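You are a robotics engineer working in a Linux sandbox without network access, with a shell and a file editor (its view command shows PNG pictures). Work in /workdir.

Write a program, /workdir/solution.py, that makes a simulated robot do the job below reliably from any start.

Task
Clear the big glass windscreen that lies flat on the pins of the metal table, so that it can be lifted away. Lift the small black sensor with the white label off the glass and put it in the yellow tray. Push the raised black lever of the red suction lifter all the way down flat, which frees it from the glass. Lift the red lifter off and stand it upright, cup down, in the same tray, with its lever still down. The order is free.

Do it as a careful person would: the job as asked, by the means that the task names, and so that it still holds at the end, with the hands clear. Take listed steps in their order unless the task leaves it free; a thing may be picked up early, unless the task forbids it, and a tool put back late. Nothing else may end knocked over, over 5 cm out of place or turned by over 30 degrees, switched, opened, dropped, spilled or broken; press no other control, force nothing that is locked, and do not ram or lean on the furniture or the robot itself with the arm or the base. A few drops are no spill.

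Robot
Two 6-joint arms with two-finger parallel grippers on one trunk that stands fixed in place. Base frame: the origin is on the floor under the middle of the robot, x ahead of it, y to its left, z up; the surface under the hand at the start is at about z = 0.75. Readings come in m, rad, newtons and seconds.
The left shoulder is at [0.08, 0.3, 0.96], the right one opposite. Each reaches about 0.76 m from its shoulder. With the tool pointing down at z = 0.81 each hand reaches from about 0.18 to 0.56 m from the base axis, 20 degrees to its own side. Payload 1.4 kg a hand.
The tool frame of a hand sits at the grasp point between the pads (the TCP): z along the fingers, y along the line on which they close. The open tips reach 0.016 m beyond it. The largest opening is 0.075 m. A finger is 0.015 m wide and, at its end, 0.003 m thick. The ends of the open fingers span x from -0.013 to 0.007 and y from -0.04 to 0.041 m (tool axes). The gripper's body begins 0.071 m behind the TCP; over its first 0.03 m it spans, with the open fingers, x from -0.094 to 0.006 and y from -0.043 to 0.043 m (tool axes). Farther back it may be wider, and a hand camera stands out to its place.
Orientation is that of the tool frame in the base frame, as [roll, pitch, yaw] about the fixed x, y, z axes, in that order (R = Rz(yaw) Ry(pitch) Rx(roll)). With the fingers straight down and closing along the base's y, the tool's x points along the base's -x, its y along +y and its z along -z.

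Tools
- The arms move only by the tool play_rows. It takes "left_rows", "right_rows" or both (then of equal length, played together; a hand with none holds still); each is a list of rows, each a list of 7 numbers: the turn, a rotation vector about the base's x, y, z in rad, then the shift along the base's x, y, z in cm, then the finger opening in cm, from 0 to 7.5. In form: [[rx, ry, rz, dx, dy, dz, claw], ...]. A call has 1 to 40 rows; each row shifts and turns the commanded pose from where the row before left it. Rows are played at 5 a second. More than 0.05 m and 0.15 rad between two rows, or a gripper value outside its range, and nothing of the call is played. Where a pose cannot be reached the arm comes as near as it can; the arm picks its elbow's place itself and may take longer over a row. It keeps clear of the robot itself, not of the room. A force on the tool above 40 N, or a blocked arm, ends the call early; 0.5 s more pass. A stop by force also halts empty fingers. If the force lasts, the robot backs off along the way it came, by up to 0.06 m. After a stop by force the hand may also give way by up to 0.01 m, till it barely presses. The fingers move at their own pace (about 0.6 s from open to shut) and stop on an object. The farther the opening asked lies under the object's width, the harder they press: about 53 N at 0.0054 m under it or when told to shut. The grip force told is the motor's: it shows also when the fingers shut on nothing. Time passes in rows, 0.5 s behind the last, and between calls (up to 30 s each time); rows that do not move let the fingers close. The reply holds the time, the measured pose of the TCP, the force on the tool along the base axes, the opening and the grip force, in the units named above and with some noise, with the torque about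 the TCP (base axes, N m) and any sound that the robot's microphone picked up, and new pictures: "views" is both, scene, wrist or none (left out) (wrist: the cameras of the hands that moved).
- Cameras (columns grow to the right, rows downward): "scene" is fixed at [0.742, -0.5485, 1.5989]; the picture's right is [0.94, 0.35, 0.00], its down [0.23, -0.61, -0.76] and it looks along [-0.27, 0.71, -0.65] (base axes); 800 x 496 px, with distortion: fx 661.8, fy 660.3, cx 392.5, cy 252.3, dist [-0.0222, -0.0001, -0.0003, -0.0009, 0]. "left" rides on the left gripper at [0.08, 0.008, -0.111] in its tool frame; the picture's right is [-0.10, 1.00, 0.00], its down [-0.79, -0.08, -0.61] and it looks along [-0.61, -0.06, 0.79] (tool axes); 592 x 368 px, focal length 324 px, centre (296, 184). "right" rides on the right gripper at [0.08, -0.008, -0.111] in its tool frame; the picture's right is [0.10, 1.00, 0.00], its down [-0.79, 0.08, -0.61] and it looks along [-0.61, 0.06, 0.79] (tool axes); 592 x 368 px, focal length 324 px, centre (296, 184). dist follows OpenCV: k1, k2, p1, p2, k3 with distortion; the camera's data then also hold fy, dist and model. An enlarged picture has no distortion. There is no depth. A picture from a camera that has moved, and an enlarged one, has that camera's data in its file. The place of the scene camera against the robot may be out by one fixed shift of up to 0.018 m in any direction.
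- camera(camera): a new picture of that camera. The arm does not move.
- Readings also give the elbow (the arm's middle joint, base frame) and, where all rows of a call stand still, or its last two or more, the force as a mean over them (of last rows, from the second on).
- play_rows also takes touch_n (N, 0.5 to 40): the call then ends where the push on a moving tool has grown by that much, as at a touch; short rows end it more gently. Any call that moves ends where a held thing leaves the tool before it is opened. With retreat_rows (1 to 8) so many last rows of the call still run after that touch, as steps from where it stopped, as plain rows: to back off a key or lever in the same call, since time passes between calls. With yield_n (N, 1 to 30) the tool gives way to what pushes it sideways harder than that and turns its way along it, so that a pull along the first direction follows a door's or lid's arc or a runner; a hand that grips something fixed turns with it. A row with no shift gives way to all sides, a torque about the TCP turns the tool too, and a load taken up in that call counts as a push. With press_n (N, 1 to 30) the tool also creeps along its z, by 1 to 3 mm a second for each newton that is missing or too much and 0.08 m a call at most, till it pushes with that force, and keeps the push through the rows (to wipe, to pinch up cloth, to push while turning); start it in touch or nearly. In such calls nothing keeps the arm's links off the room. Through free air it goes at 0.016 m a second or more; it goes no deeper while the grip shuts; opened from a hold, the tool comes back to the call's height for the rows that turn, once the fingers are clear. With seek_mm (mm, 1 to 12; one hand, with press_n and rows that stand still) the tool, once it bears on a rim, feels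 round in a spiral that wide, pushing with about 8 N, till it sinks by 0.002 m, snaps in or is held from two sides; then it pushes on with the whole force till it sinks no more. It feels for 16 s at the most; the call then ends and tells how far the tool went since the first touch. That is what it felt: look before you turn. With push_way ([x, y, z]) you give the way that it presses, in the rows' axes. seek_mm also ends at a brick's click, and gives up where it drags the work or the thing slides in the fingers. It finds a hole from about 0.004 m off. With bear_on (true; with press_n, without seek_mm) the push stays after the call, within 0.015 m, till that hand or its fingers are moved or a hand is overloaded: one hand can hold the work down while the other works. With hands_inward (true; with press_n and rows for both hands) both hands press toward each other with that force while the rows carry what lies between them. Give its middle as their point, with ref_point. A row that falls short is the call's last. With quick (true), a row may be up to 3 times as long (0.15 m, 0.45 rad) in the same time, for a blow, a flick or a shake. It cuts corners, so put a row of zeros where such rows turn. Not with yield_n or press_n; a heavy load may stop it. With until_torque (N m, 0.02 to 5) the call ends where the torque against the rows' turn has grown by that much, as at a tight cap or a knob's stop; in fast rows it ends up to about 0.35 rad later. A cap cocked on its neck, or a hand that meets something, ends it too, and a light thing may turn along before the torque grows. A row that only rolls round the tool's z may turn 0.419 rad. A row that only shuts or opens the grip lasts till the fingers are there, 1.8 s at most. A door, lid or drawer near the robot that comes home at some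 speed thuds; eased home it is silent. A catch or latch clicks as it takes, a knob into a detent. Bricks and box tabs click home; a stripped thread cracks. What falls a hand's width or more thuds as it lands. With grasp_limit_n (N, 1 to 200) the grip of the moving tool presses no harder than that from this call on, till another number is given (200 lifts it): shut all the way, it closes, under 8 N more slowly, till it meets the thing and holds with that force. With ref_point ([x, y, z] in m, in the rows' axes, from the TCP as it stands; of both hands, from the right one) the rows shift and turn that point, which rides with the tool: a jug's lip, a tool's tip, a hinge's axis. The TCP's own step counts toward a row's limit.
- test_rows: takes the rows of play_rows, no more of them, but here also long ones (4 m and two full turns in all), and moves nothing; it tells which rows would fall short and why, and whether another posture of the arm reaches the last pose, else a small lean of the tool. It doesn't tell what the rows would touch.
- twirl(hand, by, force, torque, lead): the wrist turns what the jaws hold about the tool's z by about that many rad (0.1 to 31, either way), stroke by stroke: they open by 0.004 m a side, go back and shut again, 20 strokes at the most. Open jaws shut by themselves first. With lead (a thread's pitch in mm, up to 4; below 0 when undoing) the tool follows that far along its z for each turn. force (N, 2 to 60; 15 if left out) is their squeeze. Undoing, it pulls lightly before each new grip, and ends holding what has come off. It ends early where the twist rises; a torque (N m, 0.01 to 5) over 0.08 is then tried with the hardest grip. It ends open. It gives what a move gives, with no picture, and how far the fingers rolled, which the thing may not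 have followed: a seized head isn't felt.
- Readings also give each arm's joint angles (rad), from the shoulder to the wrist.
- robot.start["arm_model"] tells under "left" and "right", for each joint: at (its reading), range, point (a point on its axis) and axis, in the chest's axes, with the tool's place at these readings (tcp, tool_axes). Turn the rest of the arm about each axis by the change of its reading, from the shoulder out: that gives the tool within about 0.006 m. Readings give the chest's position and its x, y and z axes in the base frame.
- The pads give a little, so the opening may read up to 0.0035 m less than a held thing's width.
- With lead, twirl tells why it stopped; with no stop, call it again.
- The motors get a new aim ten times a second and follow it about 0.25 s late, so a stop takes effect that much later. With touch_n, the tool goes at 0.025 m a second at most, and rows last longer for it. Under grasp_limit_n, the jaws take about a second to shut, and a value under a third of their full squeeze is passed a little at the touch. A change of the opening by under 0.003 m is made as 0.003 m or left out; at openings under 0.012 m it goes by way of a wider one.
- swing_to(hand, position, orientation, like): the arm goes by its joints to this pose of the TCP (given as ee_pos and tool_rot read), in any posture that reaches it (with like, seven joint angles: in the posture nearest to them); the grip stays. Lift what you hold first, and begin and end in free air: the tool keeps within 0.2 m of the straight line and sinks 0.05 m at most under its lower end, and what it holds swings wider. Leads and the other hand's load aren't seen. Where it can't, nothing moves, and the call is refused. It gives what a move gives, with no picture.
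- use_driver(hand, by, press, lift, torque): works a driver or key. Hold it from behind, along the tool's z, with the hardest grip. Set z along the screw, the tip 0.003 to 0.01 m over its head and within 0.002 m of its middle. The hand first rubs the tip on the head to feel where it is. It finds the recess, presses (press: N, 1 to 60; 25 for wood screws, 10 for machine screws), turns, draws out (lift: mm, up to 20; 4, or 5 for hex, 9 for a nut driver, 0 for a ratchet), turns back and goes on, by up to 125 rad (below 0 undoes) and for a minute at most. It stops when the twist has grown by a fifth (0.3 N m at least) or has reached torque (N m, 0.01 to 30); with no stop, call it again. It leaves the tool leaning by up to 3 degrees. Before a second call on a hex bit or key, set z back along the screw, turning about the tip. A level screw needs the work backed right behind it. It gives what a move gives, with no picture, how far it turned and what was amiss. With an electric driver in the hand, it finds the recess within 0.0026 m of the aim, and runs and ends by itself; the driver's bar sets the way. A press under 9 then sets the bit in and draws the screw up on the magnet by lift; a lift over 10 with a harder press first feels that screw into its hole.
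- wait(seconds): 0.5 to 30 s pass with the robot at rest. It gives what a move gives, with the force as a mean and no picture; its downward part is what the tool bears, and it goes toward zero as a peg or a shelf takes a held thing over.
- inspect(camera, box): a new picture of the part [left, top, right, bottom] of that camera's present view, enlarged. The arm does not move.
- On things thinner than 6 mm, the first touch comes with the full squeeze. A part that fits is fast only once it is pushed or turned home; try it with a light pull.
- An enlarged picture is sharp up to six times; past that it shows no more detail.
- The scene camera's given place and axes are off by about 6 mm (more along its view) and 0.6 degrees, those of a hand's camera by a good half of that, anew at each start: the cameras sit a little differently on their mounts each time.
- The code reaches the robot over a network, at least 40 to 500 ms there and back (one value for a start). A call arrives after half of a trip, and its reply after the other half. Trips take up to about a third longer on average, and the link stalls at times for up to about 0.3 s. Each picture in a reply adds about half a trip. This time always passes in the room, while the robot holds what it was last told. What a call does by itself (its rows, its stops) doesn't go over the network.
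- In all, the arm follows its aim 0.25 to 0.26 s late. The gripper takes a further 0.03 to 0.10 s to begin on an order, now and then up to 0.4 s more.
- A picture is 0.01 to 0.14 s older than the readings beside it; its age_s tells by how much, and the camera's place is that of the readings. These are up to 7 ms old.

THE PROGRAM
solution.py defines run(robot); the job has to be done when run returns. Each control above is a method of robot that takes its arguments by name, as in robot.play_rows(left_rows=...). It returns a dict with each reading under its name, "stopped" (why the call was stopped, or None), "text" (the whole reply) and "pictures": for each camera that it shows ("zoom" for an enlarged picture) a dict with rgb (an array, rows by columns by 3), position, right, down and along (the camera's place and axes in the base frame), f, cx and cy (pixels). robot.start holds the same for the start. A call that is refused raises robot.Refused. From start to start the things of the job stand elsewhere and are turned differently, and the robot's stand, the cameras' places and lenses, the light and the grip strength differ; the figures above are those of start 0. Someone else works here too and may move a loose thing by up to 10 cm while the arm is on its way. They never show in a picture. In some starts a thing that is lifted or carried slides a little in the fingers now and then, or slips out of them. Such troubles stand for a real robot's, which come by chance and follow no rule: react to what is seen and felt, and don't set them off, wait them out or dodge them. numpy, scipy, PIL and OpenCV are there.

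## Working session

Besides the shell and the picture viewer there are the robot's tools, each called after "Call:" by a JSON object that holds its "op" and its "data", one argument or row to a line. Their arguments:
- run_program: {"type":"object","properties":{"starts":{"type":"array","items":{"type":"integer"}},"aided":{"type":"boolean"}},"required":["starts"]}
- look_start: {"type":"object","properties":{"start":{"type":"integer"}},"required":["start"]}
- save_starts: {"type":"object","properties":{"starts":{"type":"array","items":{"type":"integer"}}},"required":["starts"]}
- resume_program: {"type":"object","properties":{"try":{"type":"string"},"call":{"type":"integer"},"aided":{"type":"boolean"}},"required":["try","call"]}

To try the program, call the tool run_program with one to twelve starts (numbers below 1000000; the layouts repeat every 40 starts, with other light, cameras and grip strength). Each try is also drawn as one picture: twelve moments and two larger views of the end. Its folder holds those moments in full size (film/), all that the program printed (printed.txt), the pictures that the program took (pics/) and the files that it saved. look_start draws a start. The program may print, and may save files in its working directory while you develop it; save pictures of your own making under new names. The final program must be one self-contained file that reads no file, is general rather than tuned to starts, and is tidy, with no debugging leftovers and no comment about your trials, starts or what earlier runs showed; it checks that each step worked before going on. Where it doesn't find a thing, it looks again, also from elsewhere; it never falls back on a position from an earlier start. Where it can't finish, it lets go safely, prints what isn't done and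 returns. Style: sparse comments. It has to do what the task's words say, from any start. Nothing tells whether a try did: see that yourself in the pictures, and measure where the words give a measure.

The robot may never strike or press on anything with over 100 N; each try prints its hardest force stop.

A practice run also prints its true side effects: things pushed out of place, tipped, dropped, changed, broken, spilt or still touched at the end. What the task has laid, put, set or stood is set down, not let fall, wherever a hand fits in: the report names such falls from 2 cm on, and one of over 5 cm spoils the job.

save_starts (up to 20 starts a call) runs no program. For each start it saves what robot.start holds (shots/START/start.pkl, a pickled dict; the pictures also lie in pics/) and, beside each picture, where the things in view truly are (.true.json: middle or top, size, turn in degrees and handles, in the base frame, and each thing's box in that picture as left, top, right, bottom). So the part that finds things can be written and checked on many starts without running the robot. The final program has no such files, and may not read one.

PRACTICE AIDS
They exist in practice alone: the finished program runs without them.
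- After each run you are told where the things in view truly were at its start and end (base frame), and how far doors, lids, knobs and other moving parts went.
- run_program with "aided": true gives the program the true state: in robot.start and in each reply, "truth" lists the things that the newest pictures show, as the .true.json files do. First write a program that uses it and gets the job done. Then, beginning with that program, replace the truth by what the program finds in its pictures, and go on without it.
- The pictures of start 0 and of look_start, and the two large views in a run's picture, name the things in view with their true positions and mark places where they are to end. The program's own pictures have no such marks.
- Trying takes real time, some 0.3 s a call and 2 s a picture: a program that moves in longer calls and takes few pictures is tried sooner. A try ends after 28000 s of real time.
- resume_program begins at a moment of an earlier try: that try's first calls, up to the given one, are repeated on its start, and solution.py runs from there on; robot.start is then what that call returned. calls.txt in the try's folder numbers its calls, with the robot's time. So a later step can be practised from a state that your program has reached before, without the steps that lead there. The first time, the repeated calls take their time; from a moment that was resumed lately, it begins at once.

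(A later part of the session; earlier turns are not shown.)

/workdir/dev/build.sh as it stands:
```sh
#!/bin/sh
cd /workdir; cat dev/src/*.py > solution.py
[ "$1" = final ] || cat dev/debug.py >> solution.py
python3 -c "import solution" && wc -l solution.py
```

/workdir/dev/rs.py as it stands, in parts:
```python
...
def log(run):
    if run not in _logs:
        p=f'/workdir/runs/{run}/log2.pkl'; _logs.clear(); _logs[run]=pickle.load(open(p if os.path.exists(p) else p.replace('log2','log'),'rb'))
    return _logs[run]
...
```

Call:
{"op": "run_program", "data": {
  "starts": [207,247,238,239,240,264,273,275,280,257,274,243]
}}

```text
start 207: the program ran to its end; ended at 279 s after 129 calls; force stops 0; side effects: none; picture: runs/044_start207/film.png
truly, at the start (base frame, m): rain sensor middle [0.426, -0.519, 0.981], turned 15.0 degrees; kit tray top [0.351, -0.177, 0.754], turned 172.0 degrees; red lifter lever middle [0.503, -0.352, 1.014], turned to 51.9 degrees (shut 0.0, open 52.0); suction lifter middle [0.513, -0.364, 1.005], turned -135.0 degrees; near stop roller middle [0.215, -0.484, 0.901], turned to -1.1 degrees (shut 0.0, open 360.0); far stop roller middle [-0.047, -0.745, 0.901], turned to 0.0 degrees (shut 0.0, open 360.0)
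truly, at the end (base frame, m): rain sensor middle [0.285, -0.195, 0.765], turned -164.0 degrees; red lifter lever middle [0.354, -0.17, 0.791], turned to -0.0 degrees (shut 0.0, open 52.0); suction lifter middle [0.38, -0.173, 0.802], turned -98.0 degrees; near stop roller middle [0.215, -0.484, 0.901], turned to -1.1 degrees (shut 0.0, open 360.0); black-edged windscreen middle [0.483, -0.899, 0.937], turned 135.0 degrees; far stop roller middle [-0.047, -0.745, 0.901], turned to 0.0 degrees (shut 0.0, open 360.0)
truly, parts that move: red lifter lever turns from 0 (shut) to 52 (open) degrees: 51.9 at the start, -0 to 51.9 on the way, -0 at the end; near stop roller turns from 0 (shut) to 360 (open) degrees: -1.1 at the start, -1.1 to -1.1 on the way, -1.1 at the end; far stop roller turns from 0 (shut) to 360 (open) degrees: 0 at the start, 0 to 0 on the way, 0 at the end; glass feeler slides from 0 (shut) to 25 (open) mm: 10.8 at the start, 10.8 to 10.8 on the way, 10.8 at the end
Done.

start 247: the program ran to its end; ended at 246 s after 110 calls; force stops 2, the hardest at 43 N; side effects: none; picture: runs/044_start247/film.png
truly, at the start (base frame, m): rain sensor middle [0.426, -0.519, 0.981], turned 15.0 degrees; kit tray top [0.351, -0.177, 0.754], turned 172.0 degrees; red lifter lever middle [0.503, -0.352, 1.014], turned to 51.9 degrees (shut 0.0, open 52.0); suction lifter middle [0.513, -0.364, 1.005], turned -135.0 degrees; near stop roller middle [0.215, -0.484, 0.901], turned to 6.3 degrees (shut 0.0, open 360.0); far stop roller middle [-0.047, -0.745, 0.901], turned to 0.0 degrees (shut 0.0, open 360.0)
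truly, at the end (base frame, m): rain sensor middle [0.421, -0.158, 0.765], turned 4.0 degrees; kit tray top [0.352, -0.177, 0.754], turned 172.0 degrees; red lifter lever middle [0.301, -0.17, 0.791], turned to -0.0 degrees (shut 0.0, open 52.0); suction lifter middle [0.328, -0.174, 0.802], turned -98.0 degrees; near stop roller middle [0.215, -0.484, 0.901], turned to 4.0 degrees (shut 0.0, open 360.0); black-edged windscreen middle [0.483, -0.899, 0.937], turned 135.0 degrees; far stop roller middle [-0.047, -0.745, 0.901], turned to 0.0 degrees (shut 0.0, open 360.0)
truly, parts that move: red lifter lever turns from 0 (shut) to 52 (open) degrees: 51.9 at the start, -0 to 51.9 on the way, -0 at the end; near stop roller turns from 0 (shut) to 360 (open) degrees: 6.3 at the start, 4 to 7.8 on the way, 4 at the end; far stop roller turns from 0 (shut) to 360 (open) degrees: 0 at the start, 0 to 0 on the way, 0 at the end; glass feeler slides from 0 (shut) to 25 (open) mm: 10.8 at the start, 10.8 to 10.8 on the way, 10.8 at the end
Setback: the right arm had to stop (stopped in row 7 (right hand): the force on the tool passed its limit at 43 N (the readings are from after the stop); the commanded pose is now the measured one).
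Done.

start 238: the program ran to its end; ended at 325 s after 145 calls; force stops 0; side effects: none; picture: runs/044_start238/film.png
truly, at the start (base frame, m): rain sensor middle [0.708, -0.107, 0.983], turned -104.0 degrees; kit tray top [0.305, -0.118, 0.754], turned -5.0 degrees; red lifter lever middle [0.604, 0.106, 1.014], turned to 51.9 degrees (shut 0.0, open 52.0); suction lifter middle [0.62, 0.106, 1.005], turned -90.0 degrees; near stop roller middle [0.494, -0.19, 0.901], turned to 0.0 degrees (shut 0.0, open 360.0); kit tray middle [0.305, -0.118, 0.767], turned -5.0 degrees; far stop roller middle [0.494, -0.56, 0.901], turned to 0.0 degrees (shut 0.0, open 360.0)
truly, at the end (base frame, m): rain sensor middle [0.241, -0.146, 0.765], turned 19.0 degrees; kit tray top [0.305, -0.119, 0.754], turned -5.0 degrees; red lifter lever middle [0.306, -0.118, 0.791], turned to -0.0 degrees (shut 0.0, open 52.0); suction lifter middle [0.332, -0.12, 0.802], turned -95.0 degrees; far stop roller middle [0.494, -0.56, 0.901], turned to 0.0 degrees (shut 0.0, open 360.0)
truly, parts that move: red lifter lever turns from 0 (shut) to 52 (open) degrees: 51.9 at the start, -0 to 51.9 on the way, -0 at the end; near stop roller turns from 0 (shut) to 360 (open) degrees: 0 at the start, 0 to 0 on the way, 0 at the end; far stop roller turns from 0 (shut) to 360 (open) degrees: 0 at the start, 0 to 0 on the way, 0 at the end
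Done.

start 239: the program ran to its end; ended at 605 s after 294 calls; force stops 0; side effects: none; picture: runs/044_start239/film.png
truly, at the start (base frame, m): rain sensor middle [0.773, -0.189, 0.985], turned 112.0 degrees; kit tray top [0.339, 0.136, 0.754], turned 99.0 degrees; red lifter lever middle [0.654, 0.056, 1.014], turned to 51.9 degrees (shut 0.0, open 52.0); suction lifter middle [0.67, 0.056, 1.005], turned -90.0 degrees; near stop roller middle [0.544, -0.24, 0.901], turned to 0.0 degrees (shut 0.0, open 360.0); kit tray middle [0.339, 0.136, 0.767], turned 99.0 degrees; far stop roller middle [0.544, -0.61, 0.901], turned to 0.0 degrees (shut 0.0, open 360.0); glass feeler middle [0.79, 0.37, 0.88], slid to 0.0108 (shut 0.0, open 0.025)
truly, at the end (base frame, m): rain sensor middle [0.308, 0.072, 0.765], turned 78.0 degrees; kit tray top [0.34, 0.13, 0.754], turned 100.0 degrees; red lifter lever middle [0.325, 0.145, 0.791], turned to -0.0 degrees (shut 0.0, open 52.0); suction lifter middle [0.347, 0.161, 0.802], turned -55.0 degrees; far stop roller middle [0.544, -0.61, 0.901], turned to 0.0 degrees (shut 0.0, open 360.0)
truly, parts that move: red lifter lever turns from 0 (shut) to 52 (open) degrees: 51.9 at the start, -0 to 51.9 on the way, -0 at the end; near stop roller turns from 0 (shut) to 360 (open) degrees: 0 at the start, 0 to 0 on the way, 0 at the end; far stop roller turns from 0 (shut) to 360 (open) degrees: 0 at the start, 0 to 0 on the way, 0 at the end; glass feeler slides from 0 (shut) to 25 (open) mm: 10.8 at the start, 10.8 to 10.8 on the way, 10.8 at the end
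Setback: the sensor was not where it was expected.
Setback: the tray is nowhere to be seen.
Setback: the tray is nowhere to be seen.
Done.

start 240: the program ran to its end; ended at 417 s after 193 calls; force stops 0; side effects: none; picture: runs/044_start240/film.png
truly, at the start (base frame, m): rain sensor middle [0.784, -0.043, 0.98], turned 12.0 degrees; kit tray top [0.369, 0.077, 0.754], turned -63.0 degrees; red lifter lever middle [0.704, 0.106, 1.014], turned to 51.9 degrees (shut 0.0, open 52.0); suction lifter middle [0.72, 0.106, 1.005], turned -90.0 degrees; near stop roller middle [0.594, -0.19, 0.901], turned to 0.0 degrees (shut 0.0, open 360.0); kit tray middle [0.369, 0.077, 0.767], turned -63.0 degrees; far stop roller middle [0.594, -0.56, 0.901], turned to 0.0 degrees (shut 0.0, open 360.0)
truly, at the end (base frame, m): rain sensor middle [0.376, 0.152, 0.765], turned 94.0 degrees; kit tray top [0.37, 0.077, 0.754], turned -63.0 degrees; red lifter lever middle [0.363, 0.035, 0.791], turned to -0.0 degrees (shut 0.0, open 52.0); suction lifter middle [0.381, 0.056, 0.802], turned -41.0 degrees
truly, parts that move: red lifter lever turns from 0 (shut) to 52 (open) degrees: 51.9 at the start, -0 to 51.9 on the way, -0 at the end; near stop roller turns from 0 (shut) to 360 (open) degrees: 0 at the start, 0 to 0 on the way, 0 at the end; far stop roller turns from 0 (shut) to 360 (open) degrees: 0 at the start, 0 to 0 on the way, 0 at the end; glass feeler slides from 0 (shut) to 25 (open) mm: 10.8 at the start, 10.8 to 10.8 on the way, 10.8 at the end
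Done.

start 264: the program ran to its end; ended at 290 s after 137 calls; force stops 0; side effects: none; picture: runs/044_start264/film.png
truly, at the start (base frame, m): rain sensor middle [0.471, -0.527, 0.979], turned 112.0 degrees; kit tray top [0.267, -0.19, 0.754], turned -145.0 degrees; red lifter lever middle [0.538, -0.388, 1.014], turned to 51.9 degrees (shut 0.0, open 52.0); suction lifter middle [0.548, -0.399, 1.005], turned -135.0 degrees; near stop roller middle [0.25, -0.519, 0.901], turned to 0.0 degrees (shut 0.0, open 360.0); far stop roller middle [-0.011, -0.781, 0.901], turned to 0.0 degrees (shut 0.0, open 360.0); kit tray middle [0.267, -0.19, 0.767], turned -145.0 degrees
truly, at the end (base frame, m): rain sensor middle [0.361, -0.176, 0.765], turned -171.0 degrees; red lifter lever middle [0.253, -0.169, 0.791], turned to -0.0 degrees (shut 0.0, open 52.0); suction lifter middle [0.27, -0.191, 0.802], turned -143.0 degrees; near stop roller middle [0.25, -0.519, 0.901], turned to 0.0 degrees (shut 0.0, open 360.0); far stop roller middle [-0.011, -0.781, 0.901], turned to 0.0 degrees (shut 0.0, open 360.0); black-edged windscreen middle [0.519, -0.934, 0.937], turned 135.0 degrees
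truly, parts that move: red lifter lever turns from 0 (shut) to 52 (open) degrees: 51.9 at the start, 0 to 51.9 on the way, -0 at the end; near stop roller turns from 0 (shut) to 360 (open) degrees: 0 at the start, 0 to 0 on the way, 0 at the end; far stop roller turns from 0 (shut) to 360 (open) degrees: 0 at the start, 0 to 0 on the way, 0 at the end; glass feeler slides from 0 (shut) to 25 (open) mm: 10.8 at the start, 10.8 to 10.8 on the way, 10.8 at the end
Done.

start 273: the program ran to its end; ended at 301 s after 128 calls; force stops 0; side effects: none; picture: runs/044_start273/film.png
truly, at the start (base frame, m): rain sensor middle [0.654, -0.053, 0.98], turned -127.0 degrees; kit tray top [0.338, 0.077, 0.754], turned -5.0 degrees; red lifter lever middle [0.604, 0.106, 1.014], turned to 51.9 degrees (shut 0.0, open 52.0); suction lifter middle [0.62, 0.106, 1.005], turned -90.0 degrees; near stop roller middle [0.494, -0.19, 0.901], turned to 0.0 degrees (shut 0.0, open 360.0); kit tray middle [0.338, 0.077, 0.767], turned -5.0 degrees; far stop roller middle [0.494, -0.56, 0.901], turned to 0.0 degrees (shut 0.0, open 360.0); glass feeler middle [0.74, 0.42, 0.88], slid to 0.0108 (shut 0.0, open 0.025)
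truly, at the end (base frame, m): rain sensor middle [0.281, 0.113, 0.765], turned 141.0 degrees; kit tray top [0.338, 0.077, 0.754], turned -5.0 degrees; red lifter lever middle [0.338, 0.065, 0.791], turned to -0.0 degrees (shut 0.0, open 52.0); suction lifter middle [0.365, 0.064, 0.802], turned -93.0 degrees; far stop roller middle [0.494, -0.56, 0.901], turned to 0.0 degrees (shut 0.0, open 360.0)
truly, parts that move: red lifter lever turns from 0 (shut) to 52 (open) degrees: 51.9 at the start, -0 to 51.9 on the way, -0 at the end; near stop roller turns from 0 (shut) to 360 (open) degrees: 0 at the start, 0 to 0 on the way, 0 at the end; far stop roller turns from 0 (shut) to 360 (open) degrees: 0 at the start, 0 to 0 on the way, 0 at the end; glass feeler slides from 0 (shut) to 25 (open) mm: 10.8 at the start, 10.8 to 10.8 on the way, 10.8 at the end
Done.

start 275: the program ran to its end; ended at 434 s after 221 calls; force stops 0; side effects: none; picture: runs/044_start275/film.png
truly, at the start (base frame, m): rain sensor middle [0.582, -0.355, 0.985], turned 36.0 degrees; kit tray top [0.532, 0.124, 0.754], turned -117.0 degrees; red lifter lever middle [0.715, -0.14, 1.014], turned to 51.9 degrees (shut 0.0, open 52.0); suction lifter middle [0.725, -0.152, 1.005], turned -135.0 degrees; far stop roller middle [0.165, -0.533, 0.901], turned to 0.0 degrees (shut 0.0, open 360.0); near stop roller middle [0.427, -0.272, 0.901], turned to 0.0 degrees (shut 0.0, open 360.0); kit tray middle [0.532, 0.124, 0.767], turned -117.0 degrees
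truly, at the end (base frame, m): rain sensor middle [0.548, 0.067, 0.765], turned 153.0 degrees; kit tray top [0.539, 0.134, 0.754], turned -118.0 degrees; red lifter lever middle [0.517, 0.156, 0.791], turned to -0.0 degrees (shut 0.0, open 52.0); suction lifter middle [0.543, 0.163, 0.802], turned -76.0 degrees; far stop roller middle [0.165, -0.533, 0.901], turned to 0.0 degrees (shut 0.0, open 360.0); near stop roller middle [0.427, -0.272, 0.901], turned to 0.0 degrees (shut 0.0, open 360.0); black-edged windscreen middle [0.695, -0.687, 0.937], turned 135.0 degrees
truly, parts that move: red lifter lever turns from 0 (shut) to 52 (open) degrees: 51.9 at the start, -0 to 51.9 on the way, -0 at the end; far stop roller turns from 0 (shut) to 360 (open) degrees: 0 at the start, 0 to 0 on the way, 0 at the end; near stop roller turns from 0 (shut) to 360 (open) degrees: 0 at the start, 0 to 0 on the way, 0 at the end; glass feeler slides from 0 (shut) to 25 (open) mm: 10.8 at the start, 10.8 to 10.8 on the way, 10.8 at the end
Setback: the right arm had to stop (stopped in row 5 (right hand): the held thing left the tool; the commanded pose is now the measured one).
Setback: the left arm cannot get at the sensor.
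Setback: the lifter met something on its way down.
Setback: the lifter met something on its way down.
Done.

start 280: the program ran to its end; ended at 440 s after 190 calls; force stops 2, the hardest at 40 N; side effects: none; picture: runs/044_start280/film.png
truly, at the start (base frame, m): rain sensor middle [0.784, -0.043, 0.98], turned 12.0 degrees; kit tray top [0.369, 0.077, 0.754], turned -63.0 degrees; red lifter lever middle [0.704, 0.106, 1.014], turned to 51.9 degrees (shut 0.0, open 52.0); suction lifter middle [0.72, 0.106, 1.005], turned -90.0 degrees; near stop roller middle [0.594, -0.19, 0.901], turned to 0.0 degrees (shut 0.0, open 360.0); kit tray middle [0.369, 0.077, 0.767], turned -63.0 degrees; far stop roller middle [0.594, -0.56, 0.901], turned to 0.0 degrees (shut 0.0, open 360.0)
truly, at the end (base frame, m): rain sensor middle [0.791, -0.043, 0.98], turned 12.0 degrees; kit tray top [0.373, 0.077, 0.754], turned -63.0 degrees; red lifter lever middle [0.365, 0.045, 0.791], turned to -0.0 degrees (shut 0.0, open 52.0); suction lifter middle [0.391, 0.053, 0.802], turned -72.0 degrees; far stop roller middle [0.594, -0.56, 0.901], turned to 0.0 degrees (shut 0.0, open 360.0)
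truly, parts that move: red lifter lever turns from 0 (shut) to 52 (open) degrees: 51.9 at the start, -0 to 51.9 on the way, -0 at the end; near stop roller turns from 0 (shut) to 360 (open) degrees: 0 at the start, 0 to 0 on the way, 0 at the end; far stop roller turns from 0 (shut) to 360 (open) degrees: 0 at the start, 0 to 0 on the way, 0 at the end; glass feeler slides from 0 (shut) to 25 (open) mm: 10.8 at the start, 10.8 to 10.8 on the way, 10.8 at the end
Setback: the sensor did not follow the finger.
Setback: the left arm cannot reach that.
Setback: the left arm cannot reach that.
Setback: the left arm had to stop (stopped in row 5 (left hand): the force on the tool passed its limit at 40 N (the readings are from after the stop); the commanded pose is now the measured one).
Setback: the left arm had to stop (stopped in row 4 (left hand): the force on the tool passed its limit at 40 N (the readings are from after the stop); the commanded pose is now the measured one).
Setback: the sensor did not follow the finger.
Setback: the sensor did not follow the finger.
Setback: the left arm cannot reach that.
Setback: the left arm cannot reach that.
Setback: the sensor did not follow the finger.
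Not done: the sensor does not stand in the tray.

start 257: the simulator could not run this start; take another

start 274: the program ran to its end; ended at 484 s after 228 calls; force stops 0; side effects: none; picture: runs/044_start274/film.png
truly, at the start (base frame, m): rain sensor middle [0.774, 0.028, 0.978], turned 74.0 degrees; kit tray top [0.366, 0.103, 0.754], turned -9.0 degrees; red lifter lever middle [0.654, 0.156, 1.014], turned to 51.9 degrees (shut 0.0, open 52.0); suction lifter middle [0.67, 0.156, 1.005], turned -90.0 degrees; near stop roller middle [0.544, -0.14, 0.901], turned to 0.0 degrees (shut 0.0, open 360.0); kit tray middle [0.366, 0.103, 0.767], turned -9.0 degrees; far stop roller middle [0.544, -0.51, 0.901], turned to 0.0 degrees (shut 0.0, open 360.0); glass feeler middle [0.79, 0.47, 0.88], slid to 0.0108 (shut 0.0, open 0.025)
truly, at the end (base frame, m): rain sensor middle [0.437, 0.124, 0.765], turned 7.0 degrees; kit tray top [0.369, 0.102, 0.754], turned -9.0 degrees; red lifter lever middle [0.322, 0.101, 0.791], turned to -0.0 degrees (shut 0.0, open 52.0); suction lifter middle [0.349, 0.101, 0.802], turned -89.0 degrees; far stop roller middle [0.544, -0.51, 0.901], turned to 0.0 degrees (shut 0.0, open 360.0)
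truly, parts that move: red lifter lever turns from 0 (shut) to 52 (open) degrees: 51.9 at the start, -0 to 51.9 on the way, -0 at the end; near stop roller turns from 0 (shut) to 360 (open) degrees: 0 at the start, 0 to 0 on the way, 0 at the end; far stop roller turns from 0 (shut) to 360 (open) degrees: 0 at the start, 0 to 0 on the way, 0 at the end; glass feeler slides from 0 (shut) to 25 (open) mm: 10.8 at the start, 10.8 to 10.8 on the way, 10.8 at the end
Setback: the tray is nowhere to be seen.
Done.

start 243: the program ran to its end; ended at 216 s after 111 calls; force stops 0; side effects: none; picture: runs/044_start243/film.png
truly, at the start (base frame, m): rain sensor middle [0.498, -0.595, 0.984], turned 113.0 degrees; kit tray top [0.338, -0.165, 0.754], turned 37.0 degrees; red lifter lever middle [0.573, -0.352, 1.014], turned to 51.9 degrees (shut 0.0, open 52.0); suction lifter middle [0.584, -0.364, 1.005], turned -135.0 degrees; near stop roller middle [0.286, -0.484, 0.901], turned to 0.0 degrees (shut 0.0, open 360.0)
truly, at the end (base frame, m): rain sensor middle [0.412, -0.147, 0.765], turned -153.0 degrees; suction lifter middle [0.324, -0.176, 0.802], turned -140.0 degrees; near stop roller middle [0.286, -0.484, 0.901], turned to 0.0 degrees (shut 0.0, open 360.0); black-edged windscreen middle [0.554, -0.899, 0.937], turned 135.0 degrees
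truly, parts that move: red lifter lever turns from 0 (shut) to 52 (open) degrees: 51.9 at the start, 0 to 51.9 on the way, -0 at the end; near stop roller turns from 0 (shut) to 360 (open) degrees: 0 at the start, 0 to 0 on the way, 0 at the end; glass feeler slides from 0 (shut) to 25 (open) mm: 10.8 at the start, 10.8 to 10.8 on the way, 10.8 at the end
Done.
```

```bash
cd /workdir && cp solution.py dev/solution_v8.py && cp -r dev/src dev/src_v8 && dev/build.sh && cat dev/debug.py dev/ev.sh dev/rs.py
```

```text
1817 solution.py


# ================= development harness
import pickle, time, traceback
np.set_printoptions(precision=1, suppress=True, linewidth=200)
LOG, EVENTS, TRUTH, NOW = [], [], {}, {'n': 0, 't': 0}
def ev(*a):
    EVENTS.append('%3d %5.1f ' % (NOW['n'], NOW['t']) + ' '.join(map(str, a)))
class Spy:
    def __init__(s, robot): s.robot, s.start, s.Refused = robot, robot.start, robot.Refused; s.take(robot.start)
    def take(s, r):
        NOW['t'] = r.get('time_s', NOW['t'])
        for t in r.get('truth') or []: TRUTH[t['name']] = {**TRUTH.get(t['name'], {}), **t}
    def __getattr__(s, name):
        def call(**k):
            r = getattr(s.robot, name)(**k); NOW['n'] += 1; s.take(r)
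            j = NOW.get('job')
            LOG.append(dict(n=NOW['n'], name=name, reply=r, args=k, arms=j and {a.side: dict(load=a.load, held=a.held, hold=a.hold, goal=a.goal.copy(), aim=a.aim.copy(), trim=a.trim.copy(), claw=a.claw, q=a.q.copy(), width=a.width) for a in j.arms},
                            state=j and dict(x=j.belief.x.copy(), P=j.belief.P.copy(), anchor=dict(j.belief.anchor), lever=j.planner.lever, seen={k: set(v) for k, v in j.seen.items()})))
            if 'heard' in r['text']: ev('   ', [x for x in r['text'].split('\n') if 'heard' in x])
            if r.get('stopped'): ev('   STOP', r['stopped'])
            return r
        return call
def true_pose(name):
    t = TRUTH.get({'lifter': 'suction lifter', 'tray': 'kit tray', 'sensor': 'rain sensor'}[name])
    if not t or 'centre' not in t: return None
    c = np.array(t['centre']); yaw = t['yaw'] + (90 if name == 'lifter' else 0)
    return c, yaw, t.get('tilt')
def err(b, name):
    t = true_pose(name)
    if t is None or name not in b.anchor: return ''
    T = b.pose(name) @ shift(z={'lifter': 0.0485, 'tray': 0.0175, 'sensor': 0.011}[name]); m = 360 if name == 'sensor' else 180
    return 'err ' + str(np.r_[1000 * (position(T) - t[0]), (heading(T) / DEG - t[1] + m / 2) % m - m / 2].round().astype(int))
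def wrap(cls, name, after):
    f = getattr(cls, name)
    def g(s, *a, **k):
        r = f(s, *a, **k); after(s, r, *a, **k); return r
    setattr(cls, name, g)
def lean_of(T): return np.degrees(np.arccos(-T[2, 2]))
wrap(Belief, 'fit', lambda s, r, *a: NOW.setdefault('q', []).append('%.2f/%.1f' % (r.quality, r.extent)))
_sight = Belief.sight
def sight(s, thing, view, roam=True):
    rel = lambda: position(inverse(view.pose(s.x)) @ s.pose(thing.name)) if thing.name in s.anchor else np.full(3, np.nan)
    NOW['q'] = []; a = rel(); anchor = s.anchor.get(thing.name); r = _sight(s, thing, view, roam); b = rel()
    ev('    sight', thing.name, 'scene' if view.f > 450 else 'hand', 'ok' if r else 'MISS', 'NEW' * (s.anchor.get(thing.name) is not anchor), ' '.join(NOW['q'][:4]), 'd', 1000 * (b - a), 'range %.2f' % np.linalg.norm(b), err(s, thing.name)); return r
Belief.sight = sight
_hold = Belief.hold
def hold(s, view, side, h):
    r = _hold(s, view, side, h); v = untwist(h @ inverse(r)); ev('    hold', 'MISS' * (r is h), v[:3] / DEG, v[3:] * 1000); return r
Belief.hold = hold
_lever = lever_angle
def lever_angle(*a):
    r = _lever(*a); ev('    lever seen %.0f' % (r / DEG), 'true', TRUTH.get('red lifter lever', {}).get('now')); return r
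def state(a): return 'miss %s lean %.0f q %s' % ((1000 * a.miss()).round().astype(int), lean_of(a.tool()), np.array2string(a.q, precision=2))
wrap(Job, 'travel', lambda s, r, a, q: ev('  travel', a.side, state(a), held_err(a), things()))
wrap(Arm, 'settle', lambda a, r, *x, **k: ev('  settle', (1000 * a.miss()).round().astype(int), 'trim', a.trim / DEG))
def in_tray(name):
    t, y = true_pose(name), true_pose('tray')
    if not t or not y or t[0][2] > 0.9: return ''
    return ' tray' + str((1000 * position(inverse(shift(*y[0]) @ turn(Z, y[1] * DEG)) @ shift(*t[0]))[:2]).round().astype(int))
def held_err(a):
    if not a.held or not true_pose(a.held): return ''
    return 'HELD' + str((1000 * (position(a.tool() @ inverse(a.hold) @ shift(z={'lifter': 0.0485, 'sensor': 0.011}[a.held])) - true_pose(a.held)[0])).round().astype(int))
def things(): return ' '.join('%s %s y%.0f t%s%s' % (n[0], (1000 * t[0]).round().astype(int), t[1], t[2], in_tray(n)) for n in ('sensor', 'lifter') for t in [true_pose(n)] if t)
wrap(Arm, 'slide', lambda a, r, *x, **k: ev('  slide', (1000 * a.miss()).round().astype(int), (1000 * position(a.tool())).round().astype(int), held_err(a), things(), TRUTH.get('red lifter lever', {}).get('now', '')))
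wrap(Arm, 'grip', lambda a, r, c: ev('  grip', c, a.width, things()))
def announce(name):
    f = getattr(Job, name)
    def g(s, *a, **k):
        p = a[0] if a and isinstance(a[0], Plan) else None
        ev(name.upper(), *(['cost %.1f' % p.cost, p.arm and 'lean %.0f' % lean_of(p.stages[1])] if p else [x.name for x in a if hasattr(x, 'name')]))
        try: return f(s, *a, **k)
        except Setback as e: ev('SETBACK in', name, e); raise
    setattr(Job, name, g)
for _n in ('fetch_sensor', 'drag_sensor', 'place_sensor', 'push_lever', 'fetch_lifter', 'place_lifter', 'approach', 'look', 'find', 'pull_tray'): announce(_n)
def planned(s, r, plan, thing):
    if plan.arm.held:
        T = inverse(s.belief.pose("tray")) @ r[2] @ inverse(plan.arm.hold)
        ev('  spot', (1000 * position(T)).round().astype(int), 'yaw %.0f tilt %.0f' % (heading(T) / DEG, tilt(T) / DEG), 'tray', err(s.belief, 'tray'))
wrap(Job, 'approach', planned)
def run(robot):
    t0 = time.process_time()
    try:
        job = NOW['job'] = Job(Spy(robot)); job.run()
    except Exception:
        print(traceback.format_exc()[-900:]); ev(traceback.format_exc())
    b = NOW['job'].belief
    for s in SIDES: ev(s, b.x[b.part[s]][:6] / DEG, b.x[b.part[s]][6:9] * 1000, b.x[b.part[s]][9:12] / DEG, b.x[b.part[s]][12:] * 1000)
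    print('calls', NOW['n'], 'time', NOW['t'], 'cpu %.0f' % (time.process_time() - t0))
    open('events.txt', 'w').write('\n'.join(EVENTS) + '\n'); pickle.dump([robot.start] + LOG, open('log.pkl', 'wb'))
#!/bin/sh
grep -v "lever seen\|settle" /workdir/runs/$1/events.txt | sed 's/  */ /g; s/; the commanded.*//' | if [ -z "$3" ]; then sed 's/ l \[[^]]*\] y[-0-9]* t[-0-9None]*//'; else sed 's/ s \[[^]]*\] y[-0-9]* t[-0-9None]*//'; fi | cut -c1-150 | awk -v a=${2%-*} -v b=${2#*-} '$1>=a && $1<=b'
import sys,pickle,os,glob,time
exec(''.join(open(f).read() for f in sorted(glob.glob('/workdir/dev/src/*.py'))))
np.set_printoptions(precision=3,suppress=True,linewidth=200)
_logs={}
def log(run):
    if run not in _logs:
        p=f'/workdir/runs/{run}/log2.pkl'; _logs.clear(); _logs[run]=pickle.load(open(p if os.path.exists(p) else p.replace('log2','log'),'rb'))
    return _logs[run]
def restore(run,n):
    """State just before call n was answered."""
    L=log(run); e=L[n]
    class R: start=L[0]
    j=Job(R); s=e['state']; j.belief.x,j.belief.P,j.belief.anchor=s['x'].copy(),s['P'].copy(),dict(s['anchor']); j.planner.lever=s['lever']; j.seen=s['seen']
    for a in j.arms: a.__dict__.update(e['arms'][a.side])
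    return j
def expose(rgb,g):
    if g==1: return np.asarray(rgb)
    x=np.asarray(rgb)/255.; x=np.where(x<0.04045,x/12.92,((x+0.055)/1.055)**2.4)*g; x=np.clip(x,0,1)
    return (255*np.where(x<0.0031308,12.92*x,1.055*x**(1/2.4)-0.055)).round().astype(np.uint8)
def view_of(j,run,n,g=1):
    (cam,pic),=log(run)[n]['reply']['pictures'].items(); pic={**pic,'rgb':expose(pic['rgb'],g)}
    if cam=='scene': return j.belief.scene_view(pic),None
    a=j.arms[SIDES.index(cam)]; return j.belief.hand_view(cam,pic,a.q,a.load,a.unhidden()),a
```

Call:
{"op": "run_program", "data": {
  "starts": [280,247,239,274,275],
  "aided": true
}}

```text
start 280: the program ran to its end; ended at 584 s after 230 calls; force stops 0; side effects: none; picture: runs/045_start280/film.png
truly, at the start (base frame, m): rain sensor middle [0.784, -0.043, 0.98], turned 12.0 degrees; kit tray top [0.369, 0.077, 0.754], turned -63.0 degrees; red lifter lever middle [0.704, 0.106, 1.014], turned to 51.9 degrees (shut 0.0, open 52.0); suction lifter middle [0.72, 0.106, 1.005], turned -90.0 degrees; near stop roller middle [0.594, -0.19, 0.901], turned to 0.0 degrees (shut 0.0, open 360.0); kit tray middle [0.369, 0.077, 0.767], turned -63.0 degrees; far stop roller middle [0.594, -0.56, 0.901], turned to 0.0 degrees (shut 0.0, open 360.0)
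truly, at the end (base frame, m): rain sensor middle [0.371, 0.006, 0.765], turned 116.0 degrees; kit tray top [0.37, 0.077, 0.754], turned -63.0 degrees; red lifter lever middle [0.35, 0.089, 0.791], turned to -0.0 degrees (shut 0.0, open 52.0); suction lifter middle [0.367, 0.109, 0.802], turned -41.0 degrees; far stop roller middle [0.594, -0.56, 0.901], turned to 0.0 degrees (shut 0.0, open 360.0)
truly, parts that move: red lifter lever turns from 0 (shut) to 52 (open) degrees: 51.9 at the start, -0 to 51.9 on the way, -0 at the end; near stop roller turns from 0 (shut) to 360 (open) degrees: 0 at the start, 0 to 0 on the way, 0 at the end; far stop roller turns from 0 (shut) to 360 (open) degrees: 0 at the start, 0 to 0 on the way, 0 at the end; glass feeler slides from 0 (shut) to 25 (open) mm: 10.8 at the start, 10.8 to 10.8 on the way, 10.8 at the end
Setback: the sensor did not follow the finger.
Done.
calls 230 time 583.1 cpu 92

start 247: the program ran to its end; ended at 252 s after 112 calls; force stops 2, the hardest at 40 N; side effects: none; picture: runs/045_start247/film.png
truly, at the start (base frame, m): rain sensor middle [0.426, -0.519, 0.981], turned 15.0 degrees; kit tray top [0.351, -0.177, 0.754], turned 172.0 degrees; red lifter lever middle [0.503, -0.352, 1.014], turned to 51.9 degrees (shut 0.0, open 52.0); suction lifter middle [0.513, -0.364, 1.005], turned -135.0 degrees; near stop roller middle [0.215, -0.484, 0.901], turned to 6.3 degrees (shut 0.0, open 360.0); far stop roller middle [-0.047, -0.745, 0.901], turned to 0.0 degrees (shut 0.0, open 360.0)
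truly, at the end (base frame, m): rain sensor middle [0.286, -0.202, 0.765], turned -160.0 degrees; kit tray top [0.352, -0.177, 0.754], turned 172.0 degrees; red lifter lever middle [0.35, -0.173, 0.791], turned to -0.0 degrees (shut 0.0, open 52.0); suction lifter middle [0.377, -0.177, 0.802], turned -98.0 degrees; near stop roller middle [0.215, -0.484, 0.901], turned to 5.3 degrees (shut 0.0, open 360.0); black-edged windscreen middle [0.483, -0.899, 0.937], turned 135.0 degrees; far stop roller middle [-0.047, -0.745, 0.901], turned to 0.0 degrees (shut 0.0, open 360.0)
truly, parts that move: red lifter lever turns from 0 (shut) to 52 (open) degrees: 51.9 at the start, -0 to 51.9 on the way, -0 at the end; near stop roller turns from 0 (shut) to 360 (open) degrees: 6.3 at the start, 5.3 to 7.6 on the way, 5.3 at the end; far stop roller turns from 0 (shut) to 360 (open) degrees: 0 at the start, 0 to 0 on the way, 0 at the end; glass feeler slides from 0 (shut) to 25 (open) mm: 10.8 at the start, 10.8 to 10.8 on the way, 10.8 at the end
Setback: the right arm had to stop (stopped in row 6 (right hand): the force on the tool passed its limit at 40 N (the readings are from after the stop); the commanded pose is now the measured one).
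Done.
calls 112 time 250.8 cpu 25

start 239: the program ran to its end; ended at 436 s after 188 calls; force stops 0; side effects: none; picture: runs/045_start239/film.png
truly, at the start (base frame, m): rain sensor middle [0.773, -0.189, 0.985], turned 112.0 degrees; kit tray top [0.339, 0.136, 0.754], turned 99.0 degrees; red lifter lever middle [0.654, 0.056, 1.014], turned to 51.9 degrees (shut 0.0, open 52.0); suction lifter middle [0.67, 0.056, 1.005], turned -90.0 degrees; near stop roller middle [0.544, -0.24, 0.901], turned to 0.0 degrees (shut 0.0, open 360.0); kit tray middle [0.339, 0.136, 0.767], turned 99.0 degrees; far stop roller middle [0.544, -0.61, 0.901], turned to 0.0 degrees (shut 0.0, open 360.0); glass feeler middle [0.79, 0.37, 0.88], slid to 0.0108 (shut 0.0, open 0.025)
truly, at the end (base frame, m): rain sensor middle [0.29, 0.185, 0.765], turned 125.0 degrees; kit tray top [0.34, 0.136, 0.754], turned 100.0 degrees; red lifter lever middle [0.328, 0.106, 0.791], turned to -0.0 degrees (shut 0.0, open 52.0); suction lifter middle [0.355, 0.112, 0.802], turned -78.0 degrees; far stop roller middle [0.544, -0.61, 0.901], turned to 0.0 degrees (shut 0.0, open 360.0)
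truly, parts that move: red lifter lever turns from 0 (shut) to 52 (open) degrees: 51.9 at the start, -0 to 51.9 on the way, -0 at the end; near stop roller turns from 0 (shut) to 360 (open) degrees: 0 at the start, 0 to 0 on the way, 0 at the end; far stop roller turns from 0 (shut) to 360 (open) degrees: 0 at the start, 0 to 0 on the way, 0 at the end; glass feeler slides from 0 (shut) to 25 (open) mm: 10.8 at the start, 10.8 to 10.8 on the way, 10.8 at the end
Done.
calls 188 time 435.8 cpu 59

start 274: the program ran to its end; ended at 491 s after 201 calls; force stops 0; side effects: none; picture: runs/045_start274/film.png
truly, at the start (base frame, m): rain sensor middle [0.774, 0.028, 0.978], turned 74.0 degrees; kit tray top [0.366, 0.103, 0.754], turned -9.0 degrees; red lifter lever middle [0.654, 0.156, 1.014], turned to 51.9 degrees (shut 0.0, open 52.0); suction lifter middle [0.67, 0.156, 1.005], turned -90.0 degrees; near stop roller middle [0.544, -0.14, 0.901], turned to 0.0 degrees (shut 0.0, open 360.0); kit tray middle [0.366, 0.103, 0.767], turned -9.0 degrees; far stop roller middle [0.544, -0.51, 0.901], turned to 0.0 degrees (shut 0.0, open 360.0); glass feeler middle [0.79, 0.47, 0.88], slid to 0.0108 (shut 0.0, open 0.025)
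truly, at the end (base frame, m): rain sensor middle [0.435, 0.121, 0.765], turned 8.0 degrees; kit tray top [0.368, 0.103, 0.754], turned -9.0 degrees; red lifter lever middle [0.323, 0.098, 0.791], turned to -0.0 degrees (shut 0.0, open 52.0); suction lifter middle [0.349, 0.102, 0.802], turned -82.0 degrees; far stop roller middle [0.544, -0.51, 0.901], turned to 0.0 degrees (shut 0.0, open 360.0)
truly, parts that move: red lifter lever turns from 0 (shut) to 52 (open) degrees: 51.9 at the start, -0 to 51.9 on the way, -0 at the end; near stop roller turns from 0 (shut) to 360 (open) degrees: 0 at the start, 0 to 0 on the way, 0 at the end; far stop roller turns from 0 (shut) to 360 (open) degrees: 0 at the start, 0 to 0 on the way, 0 at the end; glass feeler slides from 0 (shut) to 25 (open) mm: 10.8 at the start, 10.8 to 10.8 on the way, 10.8 at the end
Done.
calls 201 time 490.6 cpu 99

start 275: the program ran to its end; ended at 396 s after 174 calls; force stops 0; side effects: none; picture: runs/045_start275/film.png
truly, at the start (base frame, m): rain sensor middle [0.582, -0.355, 0.985], turned 36.0 degrees; kit tray top [0.532, 0.124, 0.754], turned -117.0 degrees; red lifter lever middle [0.715, -0.14, 1.014], turned to 51.9 degrees (shut 0.0, open 52.0); suction lifter middle [0.725, -0.152, 1.005], turned -135.0 degrees; far stop roller middle [0.165, -0.533, 0.901], turned to 0.0 degrees (shut 0.0, open 360.0); near stop roller middle [0.427, -0.272, 0.901], turned to 0.0 degrees (shut 0.0, open 360.0); kit tray middle [0.532, 0.124, 0.767], turned -117.0 degrees
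truly, at the end (base frame, m): rain sensor middle [0.477, 0.076, 0.765], turned 63.0 degrees; kit tray top [0.531, 0.126, 0.754], turned -117.0 degrees; red lifter lever middle [0.52, 0.142, 0.791], turned to -0.0 degrees (shut 0.0, open 52.0); suction lifter middle [0.545, 0.152, 0.802], turned -68.0 degrees; far stop roller middle [0.165, -0.533, 0.901], turned to 0.0 degrees (shut 0.0, open 360.0); near stop roller middle [0.427, -0.272, 0.901], turned to 0.0 degrees (shut 0.0, open 360.0); black-edged windscreen middle [0.695, -0.687, 0.937], turned 135.0 degrees
truly, parts that move: red lifter lever turns from 0 (shut) to 52 (open) degrees: 51.9 at the start, -0 to 51.9 on the way, -0 at the end; far stop roller turns from 0 (shut) to 360 (open) degrees: 0 at the start, 0 to 0 on the way, 0 at the end; near stop roller turns from 0 (shut) to 360 (open) degrees: 0 at the start, 0 to 0 on the way, 0 at the end; glass feeler slides from 0 (shut) to 25 (open) mm: 10.8 at the start, 10.8 to 10.8 on the way, 10.8 at the end
Setback: the left arm had to stop (stopped in row 7 (left hand): the held thing left the tool; the commanded pose is now the measured one).
Setback: the tray has moved, or what the hand holds.
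Done.
calls 174 time 396.1 cpu 28
```

View /workdir/runs/044_start247/film.png

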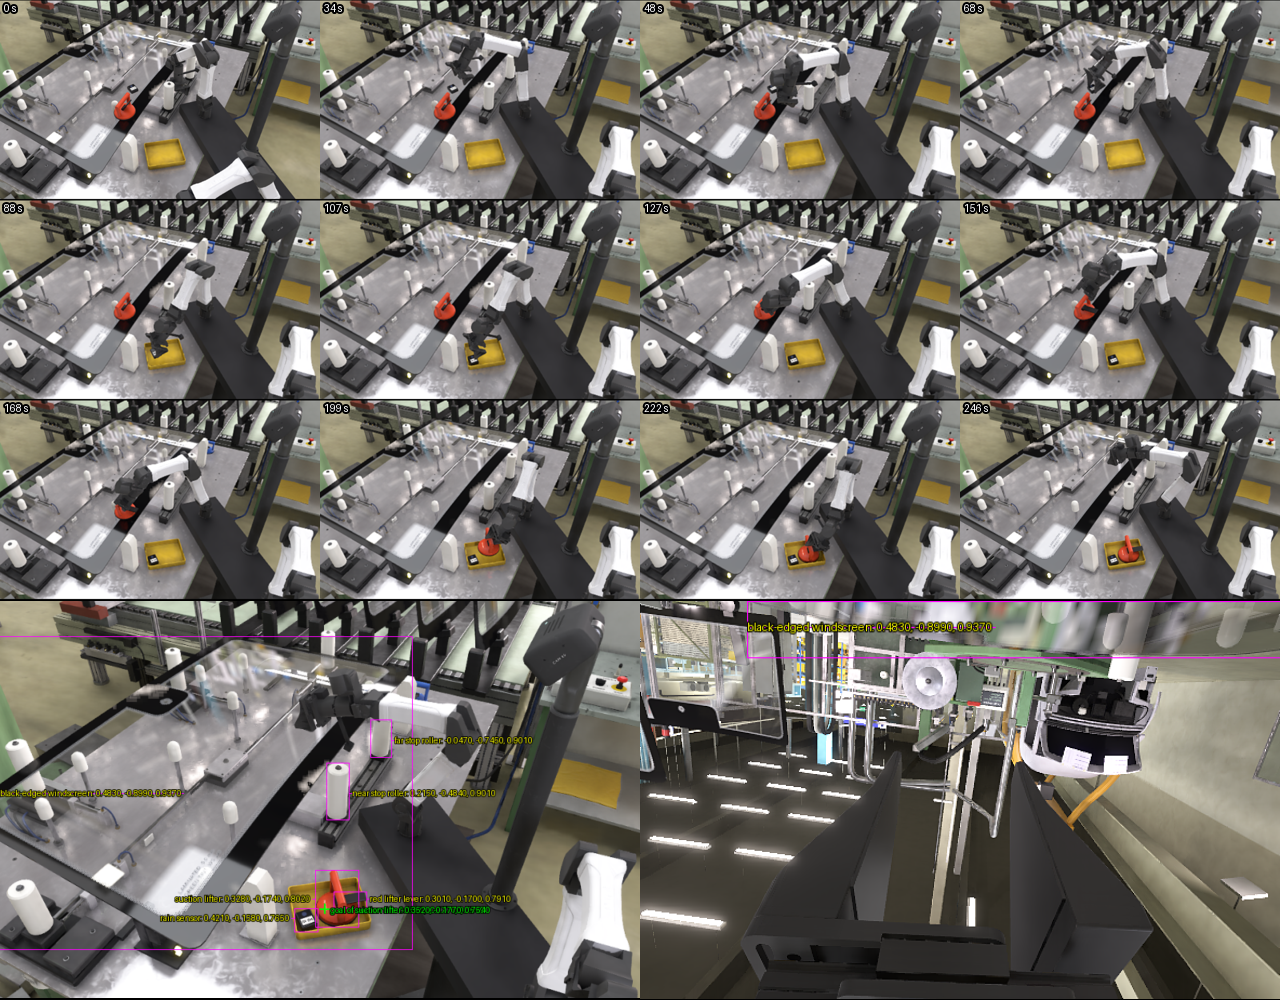

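```bash
cd /workdir && dev/ev.sh 045_start247 0-22; python3 - <<'E'
exec(open('dev/rs.py').read())
L=log('045_start247')
print(L[0]['text'][:1200])
for e in L[1:8]:
    r=e['reply']; print(e['n'],e['name'],list(e['args']),r['stopped'],r.get('right_ee_pos'),r.get('right_force'),r.get('right_joint angles'),r.get('right_elbow'))
E
```

```text
 0 0.0 sight lifter scene ok NEW 1.00/1.0 d [nan nan nan] range 1.44 err [-19 -7 0 0]
 0 0.0 sight tray scene ok NEW 1.00/1.0 0.14/0.3 d [nan nan nan] range 1.51 
 0 0.0 sight sensor scene ok NEW 1.00/1.0 0.03/1.0 0.03/1.0 1.00/1.0 d [nan nan nan] range 1.59 err [-31 -43 0 0]
 3 13.0 STOP stopped in row 9 (right hand): the force on the tool passed its limit at 40 N (the readings are from after the stop)
 4 14.1 FETCH_SENSOR
 4 14.1 LOOK lifter
 5 21.0 STOP stopped in row 6 (right hand): the force on the tool passed its limit at 40 N (the readings are from after the stop)
 6 22.1 SETBACK in look the right arm had to stop (stopped in row 6 (right hand): the force on the tool passed its limit at 40 N (the readings are fro
 6 22.1 SETBACK in fetch_sensor the right arm had to stop (stopped in row 6 (right hand): the force on the tool passed its limit at 40 N (the readings
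 6 22.1 FETCH_SENSOR
 6 22.1 LOOK lifter
 7 34.3 travel right miss [ 0 -1 -1] lean 29 q [-0.33 0.12 0.94 1.57 -0.08 -0.69] s [ 426 -519 981] y15 t4
 8 34.3 sight lifter hand ok 1.00/1.0 d [ 7.5 26.3 33.3] range 0.34 err [ -9 -13 0 -1]
 8 34.3 LOOK tray
 9 41.9 travel right miss [-1 1 0] lean 10 q [ 0.42 0.39 1.65 1.18 0.14 -0.24] s [ 426 -519 981] y15 t4
 10 41.9 sight tray hand ok 1.00/1.0 d [-3.2 2.7 2.3] range 0.26 err [-13 -11 0 0]
 10 41.9 LOOK sensor
 12 53.1 travel right miss [ 0 0 -4] lean 35 q [-0.56 0.34 1. 1.33 0.47 0.52] s [ 426 -519 981] y15 t4
 13 53.1 sight sensor hand ok 0.99/1.0 d [ 7.5 1. -3.8] range 0.17 err [ -9 -18 -1 0]
 13 53.1 APPROACH cost 3.2 lean 56
 14 61.2 travel right miss [1 1 0] lean 56 q [-0.29 -0.06 1.68 0.67 0.68 0.54] s [ 426 -519 981] y15 t4
 15 61.2 sight sensor hand ok 0.60/1.0 0.01/1.0 0.60/1.0 0.60/1.0 d [-0.4 1.5 0.4] range 0.18 err [-10 -17 -1 -1]
 16 65.8 slide [ 1 1 -2] [ 401 -503 1026] s [ 426 -519 981] y15 t4 51.9
 18 70.6 slide [ 0 -1 1] [ 408 -520 988] s [ 426 -519 981] y15 t4 51.9
 19 72.5 grip 0 0.0454 s [ 429 -521 981] y29 t4
 20 75.0 slide [-1 0 -2] [ 407 -519 1024] HELD[-13 -15 -1] s [ 428 -521 1019] y29 t4 51.9
 20 75.0 PLACE_SENSOR
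 20 75.0 APPROACH cost 0.9 lean 34
 22 91.8 travel right miss [ 0 -1 -2] lean 33 q [ 0.16 0.11 2.07 1. -0.56 -1.68] HELD[-14 -12 -1] s [ 296 -197 828] y-161 t23 tray[52 27]
time_s: 0.0
left_ee_pos: [0.3983, 0.3002, 0.8853]
left_tool_rot: [3.135, 0.005, 3.137]
left_force: [0.5, -0.3, -0.6]
left_ft_torque: [0.04, 0.01, 0.0]
left_gripper_width: 0.0751
left_grasp_force: 0.1
left_joint angles: [0.003, 0.466, 0.0, 1.627, 1.045, 1.578, -0.003]
left_elbow: [0.1989, 0.2999, 1.1958]
right_ee_pos: [0.0804, -0.5439, 0.8854]
right_tool_rot: [3.121, -0.016, -3.142]
right_force: [-1.2, -0.6, -0.4]
right_ft_torque: [-0.02, 0.0, 0.05]
right_gripper_width: 0.0751
right_grasp_force: 0.1
right_joint angles: [-1.306, 0.023, 0.0, 2.19, 0.951, 1.581, -1.306]
right_elbow: [0.067, -0.3251, 1.2239]
chest position: [0.0001, -0.0, 0.96]
chest axes: [[1.0, 0.0, 0.0], [0.0, 1.0, 0.0], [0.0, 0.0, 1.0]]
1 play_rows ['left_rows'] None [0.0801, -0.5438, 0.8855] [-0.5, 0.1, -0.7] [-1.307, 0.023, 0.0, 2.19, 0.951, 1.581, -1.306] [0.067, -0.3251, 1.2239]
2 swing_to ['hand', 'position', 'orientation', 'like'] None [0.0801, -0.5438, 0.8855] [0.2, -0.7, 0.5] [-1.307, 0.023, 0.0, 2.19, 0.951, 1.581, -1.306] [0.067, -0.3251, 1.2239]
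3 play_rows ['right_rows'] stopped in row 9 (right hand): the force on the tool passed its limit at 40 N (the readings are from after the stop); the commanded pose is now the measured one [0.074, -0.5354, 0.9225] [0.4, -0.5, -1.9] [-1.299, -0.065, 0.0, 2.128, 1.098, 1.616, -1.295] [0.0609, -0.303, 1.2229]
4 swing_to ['hand', 'position', 'orientation', 'like'] None [0.0738, -0.5357, 0.9224] [0.0, 0.5, -0.6] [-1.299, -0.063, 0.0, 2.128, 1.098, 1.616, -1.295] [0.0609, -0.303, 1.2229]
5 play_rows ['right_rows'] stopped in row 6 (right hand): the force on the tool passed its limit at 40 N (the readings are from after the stop); the commanded pose is now the measured one [0.0694, -0.5255, 0.9397] [-1.7, -0.1, -3.6] [-1.225, 0.019, 0.0, 2.028, 1.264, 1.735, -1.197] [0.0681, -0.3231, 1.224]
6 swing_to ['hand', 'position', 'orientation', 'like'] None [0.0683, -0.5254, 0.9397] [0.0, 0.7, 0.0] [-1.225, 0.019, 0.0, 2.03, 1.265, 1.74, -1.199] [0.0691, -0.3241, 1.2241]
7 play_rows ['right_rows'] None [0.3956, -0.4304, 1.1185] [-2.2, 0.2, -2.0] [-0.33, 0.117, 0.0, 1.182, 1.332, 1.492, -0.689] [0.108, -0.316, 1.2219]
```

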